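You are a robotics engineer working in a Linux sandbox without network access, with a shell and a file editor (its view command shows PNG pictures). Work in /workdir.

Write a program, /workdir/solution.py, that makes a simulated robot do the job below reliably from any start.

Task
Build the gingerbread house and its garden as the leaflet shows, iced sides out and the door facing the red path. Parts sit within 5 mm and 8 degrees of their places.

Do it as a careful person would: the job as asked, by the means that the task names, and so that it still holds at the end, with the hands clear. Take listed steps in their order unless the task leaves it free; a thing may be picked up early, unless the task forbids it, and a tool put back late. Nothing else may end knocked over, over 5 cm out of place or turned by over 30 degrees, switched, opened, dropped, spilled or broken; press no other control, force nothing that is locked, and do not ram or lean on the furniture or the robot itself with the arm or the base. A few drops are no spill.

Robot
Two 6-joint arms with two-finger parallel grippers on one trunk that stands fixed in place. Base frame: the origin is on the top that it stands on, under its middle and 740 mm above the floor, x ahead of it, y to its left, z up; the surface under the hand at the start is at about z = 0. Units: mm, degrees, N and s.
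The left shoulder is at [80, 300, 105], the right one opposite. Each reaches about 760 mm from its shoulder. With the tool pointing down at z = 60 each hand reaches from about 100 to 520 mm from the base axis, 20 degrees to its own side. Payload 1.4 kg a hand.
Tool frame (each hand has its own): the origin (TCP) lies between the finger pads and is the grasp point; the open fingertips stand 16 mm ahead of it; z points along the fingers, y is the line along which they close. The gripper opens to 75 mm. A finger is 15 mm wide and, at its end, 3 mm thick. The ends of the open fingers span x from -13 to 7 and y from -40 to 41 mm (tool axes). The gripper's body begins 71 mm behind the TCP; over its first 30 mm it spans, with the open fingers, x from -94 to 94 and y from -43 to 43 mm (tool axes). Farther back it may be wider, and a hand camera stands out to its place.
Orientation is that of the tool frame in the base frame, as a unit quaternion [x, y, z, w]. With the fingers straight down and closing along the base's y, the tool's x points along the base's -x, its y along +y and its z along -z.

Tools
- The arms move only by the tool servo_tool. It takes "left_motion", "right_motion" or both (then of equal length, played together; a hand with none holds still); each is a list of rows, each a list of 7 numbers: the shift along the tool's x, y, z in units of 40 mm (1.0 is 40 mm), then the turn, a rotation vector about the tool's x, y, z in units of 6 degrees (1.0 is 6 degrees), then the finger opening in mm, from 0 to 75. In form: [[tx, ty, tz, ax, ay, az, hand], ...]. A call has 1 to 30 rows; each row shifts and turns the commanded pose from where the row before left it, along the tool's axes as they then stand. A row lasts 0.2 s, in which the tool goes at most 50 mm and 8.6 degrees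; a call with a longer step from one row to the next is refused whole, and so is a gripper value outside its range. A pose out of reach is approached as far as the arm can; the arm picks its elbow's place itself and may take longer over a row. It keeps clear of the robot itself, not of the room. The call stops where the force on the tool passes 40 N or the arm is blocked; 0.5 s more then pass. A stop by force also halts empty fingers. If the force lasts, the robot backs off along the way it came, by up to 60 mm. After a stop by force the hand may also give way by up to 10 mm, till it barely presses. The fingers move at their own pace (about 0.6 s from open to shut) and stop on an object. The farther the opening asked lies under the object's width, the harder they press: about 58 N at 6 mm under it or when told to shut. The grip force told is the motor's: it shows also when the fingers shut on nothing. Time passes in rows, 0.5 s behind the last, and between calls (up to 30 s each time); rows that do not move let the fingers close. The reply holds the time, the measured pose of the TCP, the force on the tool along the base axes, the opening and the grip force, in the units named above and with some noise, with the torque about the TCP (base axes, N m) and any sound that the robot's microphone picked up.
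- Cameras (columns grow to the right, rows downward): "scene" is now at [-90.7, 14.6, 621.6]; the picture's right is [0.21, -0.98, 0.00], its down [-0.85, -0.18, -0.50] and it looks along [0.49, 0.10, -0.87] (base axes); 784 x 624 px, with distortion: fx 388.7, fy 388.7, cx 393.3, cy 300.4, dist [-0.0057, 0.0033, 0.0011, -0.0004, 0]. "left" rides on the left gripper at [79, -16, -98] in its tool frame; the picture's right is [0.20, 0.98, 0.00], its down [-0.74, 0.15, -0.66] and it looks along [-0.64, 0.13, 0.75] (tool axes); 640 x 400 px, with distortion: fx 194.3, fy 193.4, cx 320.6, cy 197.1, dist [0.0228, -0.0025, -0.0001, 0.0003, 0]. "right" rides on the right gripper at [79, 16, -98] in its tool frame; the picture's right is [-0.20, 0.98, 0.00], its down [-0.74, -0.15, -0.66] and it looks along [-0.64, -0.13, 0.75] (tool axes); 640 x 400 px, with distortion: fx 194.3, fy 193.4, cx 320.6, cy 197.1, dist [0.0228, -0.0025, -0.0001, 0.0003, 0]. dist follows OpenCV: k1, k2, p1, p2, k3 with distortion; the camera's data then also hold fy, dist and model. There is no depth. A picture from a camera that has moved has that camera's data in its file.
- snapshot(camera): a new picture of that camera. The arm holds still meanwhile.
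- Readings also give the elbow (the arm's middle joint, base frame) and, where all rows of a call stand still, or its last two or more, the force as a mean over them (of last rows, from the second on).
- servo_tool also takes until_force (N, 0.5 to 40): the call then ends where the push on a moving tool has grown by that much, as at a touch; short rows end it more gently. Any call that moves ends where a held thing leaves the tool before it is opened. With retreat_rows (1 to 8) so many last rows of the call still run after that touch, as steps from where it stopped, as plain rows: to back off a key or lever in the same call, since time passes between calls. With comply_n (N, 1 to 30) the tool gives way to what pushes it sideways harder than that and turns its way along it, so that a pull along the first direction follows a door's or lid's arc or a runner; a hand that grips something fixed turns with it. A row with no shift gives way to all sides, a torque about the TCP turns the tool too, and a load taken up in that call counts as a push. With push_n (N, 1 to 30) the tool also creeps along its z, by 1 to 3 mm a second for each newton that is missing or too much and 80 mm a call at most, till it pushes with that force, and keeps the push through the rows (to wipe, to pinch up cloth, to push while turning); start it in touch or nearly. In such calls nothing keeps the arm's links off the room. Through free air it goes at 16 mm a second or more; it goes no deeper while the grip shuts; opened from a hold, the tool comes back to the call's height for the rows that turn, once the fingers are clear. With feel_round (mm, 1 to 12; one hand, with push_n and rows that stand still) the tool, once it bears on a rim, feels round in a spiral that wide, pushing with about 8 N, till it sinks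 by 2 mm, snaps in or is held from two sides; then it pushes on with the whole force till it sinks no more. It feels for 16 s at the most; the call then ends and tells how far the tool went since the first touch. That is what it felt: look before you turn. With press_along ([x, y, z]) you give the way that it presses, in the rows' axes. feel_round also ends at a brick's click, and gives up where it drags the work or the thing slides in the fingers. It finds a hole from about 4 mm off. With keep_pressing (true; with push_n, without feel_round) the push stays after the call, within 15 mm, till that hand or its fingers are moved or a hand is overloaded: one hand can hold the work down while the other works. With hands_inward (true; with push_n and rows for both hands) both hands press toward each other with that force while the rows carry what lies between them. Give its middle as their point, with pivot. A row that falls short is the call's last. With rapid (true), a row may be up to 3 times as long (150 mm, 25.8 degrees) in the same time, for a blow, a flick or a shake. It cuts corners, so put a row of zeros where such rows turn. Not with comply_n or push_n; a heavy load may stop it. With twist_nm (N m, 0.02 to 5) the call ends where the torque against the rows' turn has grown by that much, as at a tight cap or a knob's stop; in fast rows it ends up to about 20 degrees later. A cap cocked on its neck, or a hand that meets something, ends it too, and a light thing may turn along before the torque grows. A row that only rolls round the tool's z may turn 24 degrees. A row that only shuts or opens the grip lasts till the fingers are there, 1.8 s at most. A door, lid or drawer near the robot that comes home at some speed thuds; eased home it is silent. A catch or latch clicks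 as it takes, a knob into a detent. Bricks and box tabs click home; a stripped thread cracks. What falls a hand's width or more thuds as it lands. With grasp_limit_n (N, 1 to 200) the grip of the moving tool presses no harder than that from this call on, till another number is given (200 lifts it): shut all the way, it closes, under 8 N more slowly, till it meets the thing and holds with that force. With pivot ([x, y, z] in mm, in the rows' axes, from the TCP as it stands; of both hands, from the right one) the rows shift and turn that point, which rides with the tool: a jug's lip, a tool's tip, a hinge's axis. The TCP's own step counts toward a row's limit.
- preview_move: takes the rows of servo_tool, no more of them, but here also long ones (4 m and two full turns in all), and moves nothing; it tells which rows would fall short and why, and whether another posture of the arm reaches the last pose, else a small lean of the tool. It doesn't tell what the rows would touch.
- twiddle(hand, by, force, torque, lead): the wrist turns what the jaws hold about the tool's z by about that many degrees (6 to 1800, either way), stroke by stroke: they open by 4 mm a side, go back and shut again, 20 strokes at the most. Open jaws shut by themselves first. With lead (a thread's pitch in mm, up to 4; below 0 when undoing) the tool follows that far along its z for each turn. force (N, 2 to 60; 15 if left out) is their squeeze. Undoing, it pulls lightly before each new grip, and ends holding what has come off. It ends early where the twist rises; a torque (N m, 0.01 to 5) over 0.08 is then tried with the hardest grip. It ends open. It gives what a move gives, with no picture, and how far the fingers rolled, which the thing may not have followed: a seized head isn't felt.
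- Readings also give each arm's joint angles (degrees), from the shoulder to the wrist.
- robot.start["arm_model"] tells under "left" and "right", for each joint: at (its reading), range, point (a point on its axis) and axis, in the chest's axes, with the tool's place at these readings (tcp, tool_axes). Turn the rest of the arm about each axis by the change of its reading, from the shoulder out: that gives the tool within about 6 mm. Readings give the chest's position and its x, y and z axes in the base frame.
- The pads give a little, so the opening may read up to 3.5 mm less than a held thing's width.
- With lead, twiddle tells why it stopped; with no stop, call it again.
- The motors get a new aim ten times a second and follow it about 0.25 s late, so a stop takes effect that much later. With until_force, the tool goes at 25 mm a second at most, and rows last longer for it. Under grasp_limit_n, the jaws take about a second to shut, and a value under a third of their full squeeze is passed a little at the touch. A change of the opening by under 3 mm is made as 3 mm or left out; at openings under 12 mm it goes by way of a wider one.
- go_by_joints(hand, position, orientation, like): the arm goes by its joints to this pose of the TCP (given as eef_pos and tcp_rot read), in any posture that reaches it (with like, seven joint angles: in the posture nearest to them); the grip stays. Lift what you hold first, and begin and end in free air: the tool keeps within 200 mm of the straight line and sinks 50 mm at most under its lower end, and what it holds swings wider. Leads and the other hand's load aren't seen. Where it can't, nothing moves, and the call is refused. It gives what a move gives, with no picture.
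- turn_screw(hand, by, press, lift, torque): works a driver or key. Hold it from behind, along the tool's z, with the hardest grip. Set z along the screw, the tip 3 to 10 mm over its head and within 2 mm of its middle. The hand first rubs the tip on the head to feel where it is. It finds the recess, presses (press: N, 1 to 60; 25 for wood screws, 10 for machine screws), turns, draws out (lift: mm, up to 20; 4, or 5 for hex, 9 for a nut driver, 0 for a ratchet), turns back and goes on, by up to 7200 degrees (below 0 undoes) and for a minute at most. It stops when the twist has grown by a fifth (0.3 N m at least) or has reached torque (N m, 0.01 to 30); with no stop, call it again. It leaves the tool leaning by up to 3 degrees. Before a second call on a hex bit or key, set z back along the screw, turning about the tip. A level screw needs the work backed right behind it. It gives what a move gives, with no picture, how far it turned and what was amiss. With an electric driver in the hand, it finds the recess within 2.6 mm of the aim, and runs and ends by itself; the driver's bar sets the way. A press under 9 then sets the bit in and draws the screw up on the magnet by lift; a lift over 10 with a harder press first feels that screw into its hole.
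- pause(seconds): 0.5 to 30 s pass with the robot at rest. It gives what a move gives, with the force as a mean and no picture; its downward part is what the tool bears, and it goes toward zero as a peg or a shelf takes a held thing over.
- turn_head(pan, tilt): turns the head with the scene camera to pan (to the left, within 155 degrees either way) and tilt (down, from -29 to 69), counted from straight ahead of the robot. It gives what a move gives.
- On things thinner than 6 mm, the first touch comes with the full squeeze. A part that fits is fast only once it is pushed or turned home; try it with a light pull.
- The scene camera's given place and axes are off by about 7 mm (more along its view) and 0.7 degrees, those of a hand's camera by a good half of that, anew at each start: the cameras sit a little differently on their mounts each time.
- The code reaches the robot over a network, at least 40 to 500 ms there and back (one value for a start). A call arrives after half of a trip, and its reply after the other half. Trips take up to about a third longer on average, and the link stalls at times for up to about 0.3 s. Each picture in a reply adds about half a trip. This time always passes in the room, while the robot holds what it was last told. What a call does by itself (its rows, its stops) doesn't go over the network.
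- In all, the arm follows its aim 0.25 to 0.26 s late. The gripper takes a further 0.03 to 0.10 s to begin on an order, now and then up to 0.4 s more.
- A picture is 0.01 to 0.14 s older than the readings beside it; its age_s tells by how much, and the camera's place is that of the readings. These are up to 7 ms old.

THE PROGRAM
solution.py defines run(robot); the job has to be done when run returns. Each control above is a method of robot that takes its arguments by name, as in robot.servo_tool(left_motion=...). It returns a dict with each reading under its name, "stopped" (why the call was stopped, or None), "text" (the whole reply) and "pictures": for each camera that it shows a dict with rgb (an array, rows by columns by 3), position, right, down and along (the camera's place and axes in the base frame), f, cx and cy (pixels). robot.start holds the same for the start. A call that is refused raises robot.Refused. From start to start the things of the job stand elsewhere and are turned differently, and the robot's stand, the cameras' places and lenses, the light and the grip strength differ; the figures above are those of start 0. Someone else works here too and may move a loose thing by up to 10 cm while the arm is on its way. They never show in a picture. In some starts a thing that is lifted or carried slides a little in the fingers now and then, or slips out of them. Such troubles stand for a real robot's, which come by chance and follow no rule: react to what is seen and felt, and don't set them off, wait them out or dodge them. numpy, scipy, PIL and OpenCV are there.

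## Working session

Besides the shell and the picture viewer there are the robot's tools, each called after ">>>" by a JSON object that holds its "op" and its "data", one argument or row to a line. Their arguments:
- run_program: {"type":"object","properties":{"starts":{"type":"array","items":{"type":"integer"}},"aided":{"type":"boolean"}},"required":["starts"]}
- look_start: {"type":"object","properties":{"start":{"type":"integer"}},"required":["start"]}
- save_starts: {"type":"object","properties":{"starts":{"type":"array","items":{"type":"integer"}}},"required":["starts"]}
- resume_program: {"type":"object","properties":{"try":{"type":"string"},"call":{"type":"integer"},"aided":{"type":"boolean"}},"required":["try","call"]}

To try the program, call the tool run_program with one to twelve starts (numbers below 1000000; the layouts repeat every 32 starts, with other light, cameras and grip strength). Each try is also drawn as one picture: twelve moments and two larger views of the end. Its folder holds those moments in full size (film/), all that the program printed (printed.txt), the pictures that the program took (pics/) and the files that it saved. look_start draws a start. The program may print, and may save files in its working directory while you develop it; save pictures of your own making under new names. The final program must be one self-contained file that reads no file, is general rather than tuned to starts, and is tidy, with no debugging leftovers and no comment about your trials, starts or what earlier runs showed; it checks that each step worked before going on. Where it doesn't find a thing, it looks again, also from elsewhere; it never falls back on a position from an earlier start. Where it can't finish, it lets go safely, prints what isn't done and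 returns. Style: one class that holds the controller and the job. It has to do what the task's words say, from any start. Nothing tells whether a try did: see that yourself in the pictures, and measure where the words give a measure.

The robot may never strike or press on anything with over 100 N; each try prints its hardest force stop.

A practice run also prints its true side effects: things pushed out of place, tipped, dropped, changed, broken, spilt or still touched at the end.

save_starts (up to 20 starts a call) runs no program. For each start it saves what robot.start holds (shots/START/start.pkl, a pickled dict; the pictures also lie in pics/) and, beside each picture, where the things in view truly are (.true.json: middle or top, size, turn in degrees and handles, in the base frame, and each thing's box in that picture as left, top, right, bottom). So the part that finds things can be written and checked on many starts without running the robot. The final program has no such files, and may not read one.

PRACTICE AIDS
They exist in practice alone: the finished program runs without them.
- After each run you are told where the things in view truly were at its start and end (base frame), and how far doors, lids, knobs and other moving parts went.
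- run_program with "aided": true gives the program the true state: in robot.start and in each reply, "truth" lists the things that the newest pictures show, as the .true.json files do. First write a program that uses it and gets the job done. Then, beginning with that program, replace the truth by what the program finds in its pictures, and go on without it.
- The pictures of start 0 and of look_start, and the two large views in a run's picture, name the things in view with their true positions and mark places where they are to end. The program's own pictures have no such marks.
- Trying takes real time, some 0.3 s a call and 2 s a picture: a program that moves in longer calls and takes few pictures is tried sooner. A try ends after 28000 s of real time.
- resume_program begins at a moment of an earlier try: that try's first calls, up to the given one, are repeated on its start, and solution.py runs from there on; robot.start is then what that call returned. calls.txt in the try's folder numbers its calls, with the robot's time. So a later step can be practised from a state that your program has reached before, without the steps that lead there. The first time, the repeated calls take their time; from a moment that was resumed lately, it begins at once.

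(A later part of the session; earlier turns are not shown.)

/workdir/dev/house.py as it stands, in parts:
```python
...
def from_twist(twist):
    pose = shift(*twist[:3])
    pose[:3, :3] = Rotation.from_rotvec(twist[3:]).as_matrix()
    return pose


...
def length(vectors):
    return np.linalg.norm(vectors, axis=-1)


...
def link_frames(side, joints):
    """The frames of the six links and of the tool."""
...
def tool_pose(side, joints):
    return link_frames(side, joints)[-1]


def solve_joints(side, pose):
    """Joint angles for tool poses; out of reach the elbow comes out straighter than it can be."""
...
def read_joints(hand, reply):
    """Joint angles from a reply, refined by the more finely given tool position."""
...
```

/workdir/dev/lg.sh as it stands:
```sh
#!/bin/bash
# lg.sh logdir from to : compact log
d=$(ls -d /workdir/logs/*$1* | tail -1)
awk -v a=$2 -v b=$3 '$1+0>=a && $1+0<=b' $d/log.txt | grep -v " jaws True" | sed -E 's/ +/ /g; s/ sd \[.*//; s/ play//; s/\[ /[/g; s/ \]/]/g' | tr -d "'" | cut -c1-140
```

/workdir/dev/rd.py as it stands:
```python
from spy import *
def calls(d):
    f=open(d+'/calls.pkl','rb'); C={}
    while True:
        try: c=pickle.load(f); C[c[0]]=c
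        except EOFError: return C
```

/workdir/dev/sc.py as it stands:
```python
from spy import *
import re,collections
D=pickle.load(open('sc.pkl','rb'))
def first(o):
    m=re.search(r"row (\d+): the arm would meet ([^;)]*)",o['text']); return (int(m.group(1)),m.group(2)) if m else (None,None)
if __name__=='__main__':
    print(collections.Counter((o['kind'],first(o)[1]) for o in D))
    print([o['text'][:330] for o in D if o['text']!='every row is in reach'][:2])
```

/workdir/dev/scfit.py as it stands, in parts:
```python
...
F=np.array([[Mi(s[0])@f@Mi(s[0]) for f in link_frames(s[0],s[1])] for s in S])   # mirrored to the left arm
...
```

View /tmp/v.png

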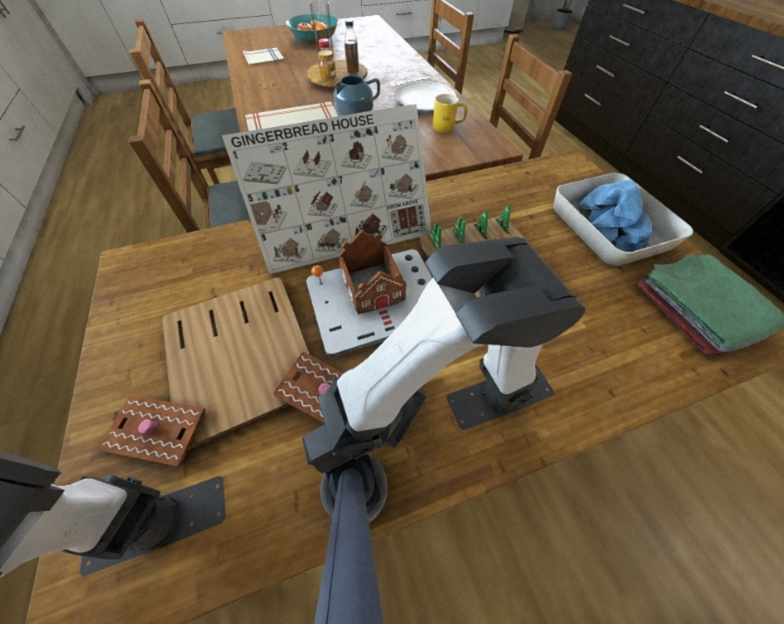

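```bash
cd /workdir/dev; cat scfit.py | head -40; cat probe_sc.py | head -40; ./lg.sh 7717 1005 1011 | grep -v see
```

```text
from sc import *
from scipy.optimize import least_squares
S=[]
for o in D:
    n,w=first(o); m=re.search(r'row (\d+)',o['text']); good=(int(m.group(1))-1) if m else 30; P=o['path']
    if n and n>7 and n==good+1: S.append((o['side'],(P[n-1]+P[n-2])/2,o['other'],1,o['kind'],o['op']))
    for k in ([good-3] if n else [good-1,good-5,good-9]):
        if k>6: S.append((o['side'],P[k],o['other'],0,o['kind'],o['op']))
side=np.array([s[0] for s in S]); hit=np.array([s[3] for s in S])==1; kind=np.array([s[4] for s in S])
Mi=lambda s:np.diag([1.,s,1,1])
F=np.array([[Mi(s[0])@f@Mi(s[0]) for f in link_frames(s[0],s[1])] for s in S])   # mirrored to the left arm
O=np.array([[Mi(s[0])@f@Mi(-s[0]) for f in link_frames(-s[0],s[2])] for s in S])
def seg(P,a,b):
    d=b-a; t=np.clip(dot(P-a,d)/dot(d,d),0,1); return length(P-a-t[...,None]*d)
def gaps(x,K):
    H=x[:4*K].reshape(K,4); y=x[4*K:]; H=H.copy()
    def body(F):
        fore=np.array([[y[0]+(y[1]-y[0])*t,0,40+175*t,y[2]] for t in np.linspace(0,1,6)]); wr=np.array([[0,0,z,y[3]] for z in (0,37,74)])
        return np.concatenate([carried(F[:,6],H),carried(F[:,3],wr),carried(F[:,2],fore)],1)
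    B=body(F); C,R=B[...,:3],B[...,3]; h=slice(0,K)
    pole=(seg(C,np.array([y[4],0,0]),np.array([y[5],0,320.]))-R-y[6]).min(1)
    L=apply(inverse(F[:,1]),C[:,h]); fold=(seg(L,np.array([y[7],0,y[8]]),np.array([y[9],0,264.]))-R[:,h]-y[10]).min(1)
    pil=(seg(C[:,h],np.array([y[11],300,0]),np.array([y[11],300,y[12]]))-R[:,h]-y[13]).min(1)
    pl=(seg(C[:,h],np.array([y[14],300-y[15],0]),np.array([y[14],300+y[15],0]))-R[:,h]-y[16]).min(1)
    Bo=body(O); oth=(length(C[:,:,None]-Bo[:,None,:,:3])-R[:,:,None]-Bo[:,None,:,3]).min((1,2))-y[17]
    return np.c_[pole,fold,pil,pl,oth]
y0=np.array([-45,-5,42,44, 0,-80,34, 0,0,0,40, 60,90,54, 60,80,15, 0.])
def fit(H0):
    K=len(H0); x0=np.r_[np.ravel(H0),y0]
    def res(x):
        g=gaps(x,K).min(1); return np.r_[np.where(hit,g,np.minimum(g,0)),(x-x0)*.06]
    r=least_squares(res,x0,loss='soft_l1',f_scale=3,diff_step=None,max_nfev=60); return r.cost,r.x
if __name__=='__main__':
    rng=np.random.default_rng(int(sys.argv[1])); best=None
    base=np.array([[-5,0,0,35],[-20,20,-40,45],[-20,-20,-40,45],[-60,20,-70,45],[-60,-20,-70,45],[-44,0,-130,45],[70,-16,-105,25],[10,0,-85,40.]])
    t=time.time()
    while time.time()-t<70:
        c,x=fit(base+rng.normal(0,9,base.shape)*(best is not None))
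        if best is None or c<best[0]: best=c,x
    c,x=best; K=len(base); G=gaps(x,K); g=G.min(1); print('cost',c); print(x[:4*K].reshape(K,4).round().tolist(),x[4*K:].round().tolist())
from spy import *
import re
def rows(side,start,path,opening):
    poses=tool_pose(side,np.vstack([start,path]))
    return [[*map(float,to_twist(s)/ROW_UNITS),float(opening)] for s in inverse(poses[:-1])@poses[1:]]
def gaps(b,arm,Q,opening):
    hand=hand_balls(arm.side,opening); balls=np.concatenate([carried(tool_pose(arm.side,Q),hand),link_balls(arm.side,Q)[:,4:]],1); o=b.other(arm)
    R=[POLE_BALLS,BASE_BALLS,np.vstack([link_balls(o.side,o.joints),carried(tool_pose(o.side,o.joints),HAND_BOUNDS)])]
    return np.c_[np.transpose([b.clearance(balls,[],r,most=90.,table=False) for r in R]),np.minimum(fold_gap(arm.side,Q,hand),90)]
def probe(robot,N=130):
    b=Builder(robot); rng=np.random.default_rng(int(robot.start['left_eef_pos'][0]*10)); out=[]; t0=time.time()
    def previews(arm,kind,N):
        k=0
        while k<N and time.time()-t0<2400:
            n=400; op=rng.choice([25,45])
            lo,hi={0:((-60,-200,20),(220,200,260)),1:((20,120,20),(260,480,200)),2:((200,-150,60),(480,200,330)),3:((60,130,20),(260,470,300))}[kind]
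            p=rng.uniform(lo,hi,(n,3))*[1,arm.side,1]
            T=shift(*p.T)@spin('z',rng.uniform(-180,180,n))@spin('y',rng.uniform(0,50,n))@spin('z',rng.uniform(-180,180,n))@POINT_DOWN
            Q=solve_joints(arm.side,T); Q=Q[joint_room(Q)>4]
            if not len(Q): continue
            G=gaps(b,arm,Q,op); Q=Q[(G[:,kind]<5)&(G[:,kind]>-25)&(np.delete(G,kind,1).min(1)>(-5 if kind in(1,3) else 30))]
            for q in Q[:6]:
                path=np.linspace(arm.joints,q,200); g=gaps(b,arm,path,op)[:,kind]; i=np.argmax(g<75)
                path=np.vstack([np.linspace(arm.joints,path[i],7)[1:],np.linspace(path[i],q,25)[1:]])
                try: r=robot.preview_move(**{arm.name+'_motion':rows(arm.side,arm.joints,path,op)})
                except robot.Refused as e: print(str(e)[:80]); k+=1; continue
                out.append(dict(side=arm.side,kind=kind,path=path,op=op,text=r['text'],other=b.other(arm).joints.copy())); k+=1
    L,R=b.arms['left'],b.arms['right']
    for a in (L,R): b.glide(a,shift(-15,0,45)@b.where(a)@spin('y',-15))
    for a in (L,R):
        for kind in (0,1,3): previews(a,kind,N//2 if kind else N)
    for q in ([-35,15,80,70,0,0],[-50,10,85,60,30,40],[-25,25,70,50,-20,-70]):
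        b.travel(L,np.array(q,float),settle=True); previews(R,2,N//2)
    pickle.dump(out,open('/workdir/dev/sc.pkl','wb')); print(len(out),time.time()-t0); print(out[0]['text'][:900])
 1005 settle glide right 9 at [448.8 -224.7 76.4] lag [-0.7 -0.9 -0.4] F [-0.6 -0.8 -0.5] w 22.0 
 1006 grip pick right 1 at [449.1 -224.8 76.6] lag [-0.4 -1. -0.2] F [0.1 0.4 -0.1] w 6.5 
 1007 settle glide right 16 at [448.6 -225.8 106.] lag [-1.1 -1.8 -2.] F [2.6 1.1 -0.2] w 6.5 
 1011 settle travel right 34 at [244. 210.9 172.9] lag [1.3 0.5 3.6] F [0.4 1.7 0.4] w 6.5 
```

```bash
cd /workdir/dev; python - <<'E' 2>&1 | tail -30
from scfit import *
for link in (3,4):
    W=F[:,link,:3,3]; r=length(W[:,:2]); k=np.argsort(r)[:14]
    print(link,[(W[i].round().astype(int).tolist(),int(hit[i])) for i in k])
import glob
from rd import calls
best=[]
for d in sorted(glob.glob('/workdir/logs/30222*')):
    C=calls(d)
    for n in C:
        r=C[n][3]
        if 'left_joint angles' in r and C[n][1]=='servo_tool':
            for h,s in SIDES.items():
                if h+'_motion' in C[n][2]:
                    f=link_frames(s,read_joints(h,r)); best.append((length(f[3][:2,3]).round(),d[-4:],n,f[3][:3,3].round().tolist(),'leant' in r['text']))
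best.sort(); print(best[:1]+[b for b in best if b[1]!='7721'][:12])
C=calls(glob.glob('/workdir/logs/*7717')[0]); q=read_joints('right',C[1007][3]); T=tool_pose(-1,q)
for row in C[1010][2]['right_motion'][::1]:
    T=T@from_twist(np.array(row[:6])*ROW_UNITS); q=solve_joints(-1,T); f=link_frames(-1,q); print(q.round().astype(int).tolist(),f[3][:3,3].round().astype(int).tolist(),end=' | ') if abs(q[0]-81)<12 and q[1]<52 else 0
E
```

```text
3 [([-3, -18, 376], 1), ([16, -10, 301], 1), ([2, -20, 353], 1), ([-5, -19, 311], 1), ([6, -19, 377], 0), ([5, -21, 312], 0), ([25, 3, 381], 1), ([23, -12, 417], 1), ([4, 29, 312], 0), ([6, 29, 347], 0), ([17, 25, 315], 0), ([30, 4, 256], 1), ([23, 21, 395], 1), ([-29, 15, 419], 0)]
4 [([-7, -7, 304], 0), ([-4, -11, 250], 0), ([6, -11, 305], 0), ([3, -14, 279], 1), ([11, -15, 253], 0), ([18, 4, 228], 1), ([-3, -20, 292], 0), ([20, -13, 306], 0), ([24, -5, 307], 1), ([13, -23, 294], 0), ([23, 17, 321], 1), ([27, -17, 255], 0), ([30, -18, 282], 0), ([28, -23, 187], 1)]
[(np.float64(74.0), '7721', 469, [65.0, -34.0, 242.0], True), (np.float64(75.0), '7741', 494, [73.0, -16.0, 241.0], False), (np.float64(77.0), '7697', 164, [49.0, 60.0, 278.0], False), (np.float64(77.0), '7741', 493, [75.0, -19.0, 239.0], False), (np.float64(77.0), '7741', 496, [74.0, -22.0, 228.0], False), (np.float64(79.0), '7732', 66, [65.0, 44.0, 294.0], False), (np.float64(79.0), '7741', 498, [75.0, -27.0, 233.0], False), (np.float64(80.0), '7741', 500, [75.0, -28.0, 233.0], False), (np.float64(80.0), '7741', 504, [75.0, -29.0, 228.0], False), (np.float64(81.0), '7741', 502, [76.0, -29.0, 229.0], False), (np.float64(81.0), '7741', 505, [76.0, -29.0, 252.0], False), (np.float64(89.0), '7697', 163, [84.0, 30.0, 425.0], False), (np.float64(91.0), '7741', 526, [91.0, -10.0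, 226.0], False)]
[72, 30, 50, 61, 47, 48] [180, 63, 437] | [75, 32, 45, 65, 49, 51] [160, 72, 443] | [78, 34, 40, 69, 51, 53] [140, 79, 449] | [81, 36, 35, 73, 54, 56] [119, 84, 454] | [81, 41, 33, 73, 54, 56] [122, 107, 430] | [81, 45, 32, 73, 54, 56] [125, 127, 406] | [81, 49, 30, 73, 54, 56] [128, 143, 385] | [81, 52, 29, 73, 54, 56] [129, 154, 368] | [81, 52, 30, 71, 52, 54] [136, 154, 364] | 
```

```bash
cd /workdir; wc -l src/*.py; cat solution.py
```

```text
   240 src/1_geometry.py
   293 src/2_shapes.py
   226 src/3_vision.py
   131 src/4_parts.py
   278 src/5_filter.py
   236 src/6_find.py
   191 src/7_motion.py
   126 src/8_plan.py
   337 src/9_job.py
  2058 total
import sys; sys.path.insert(0,'/workdir/dev')
from spy import *
def run(robot): go(robot)
```

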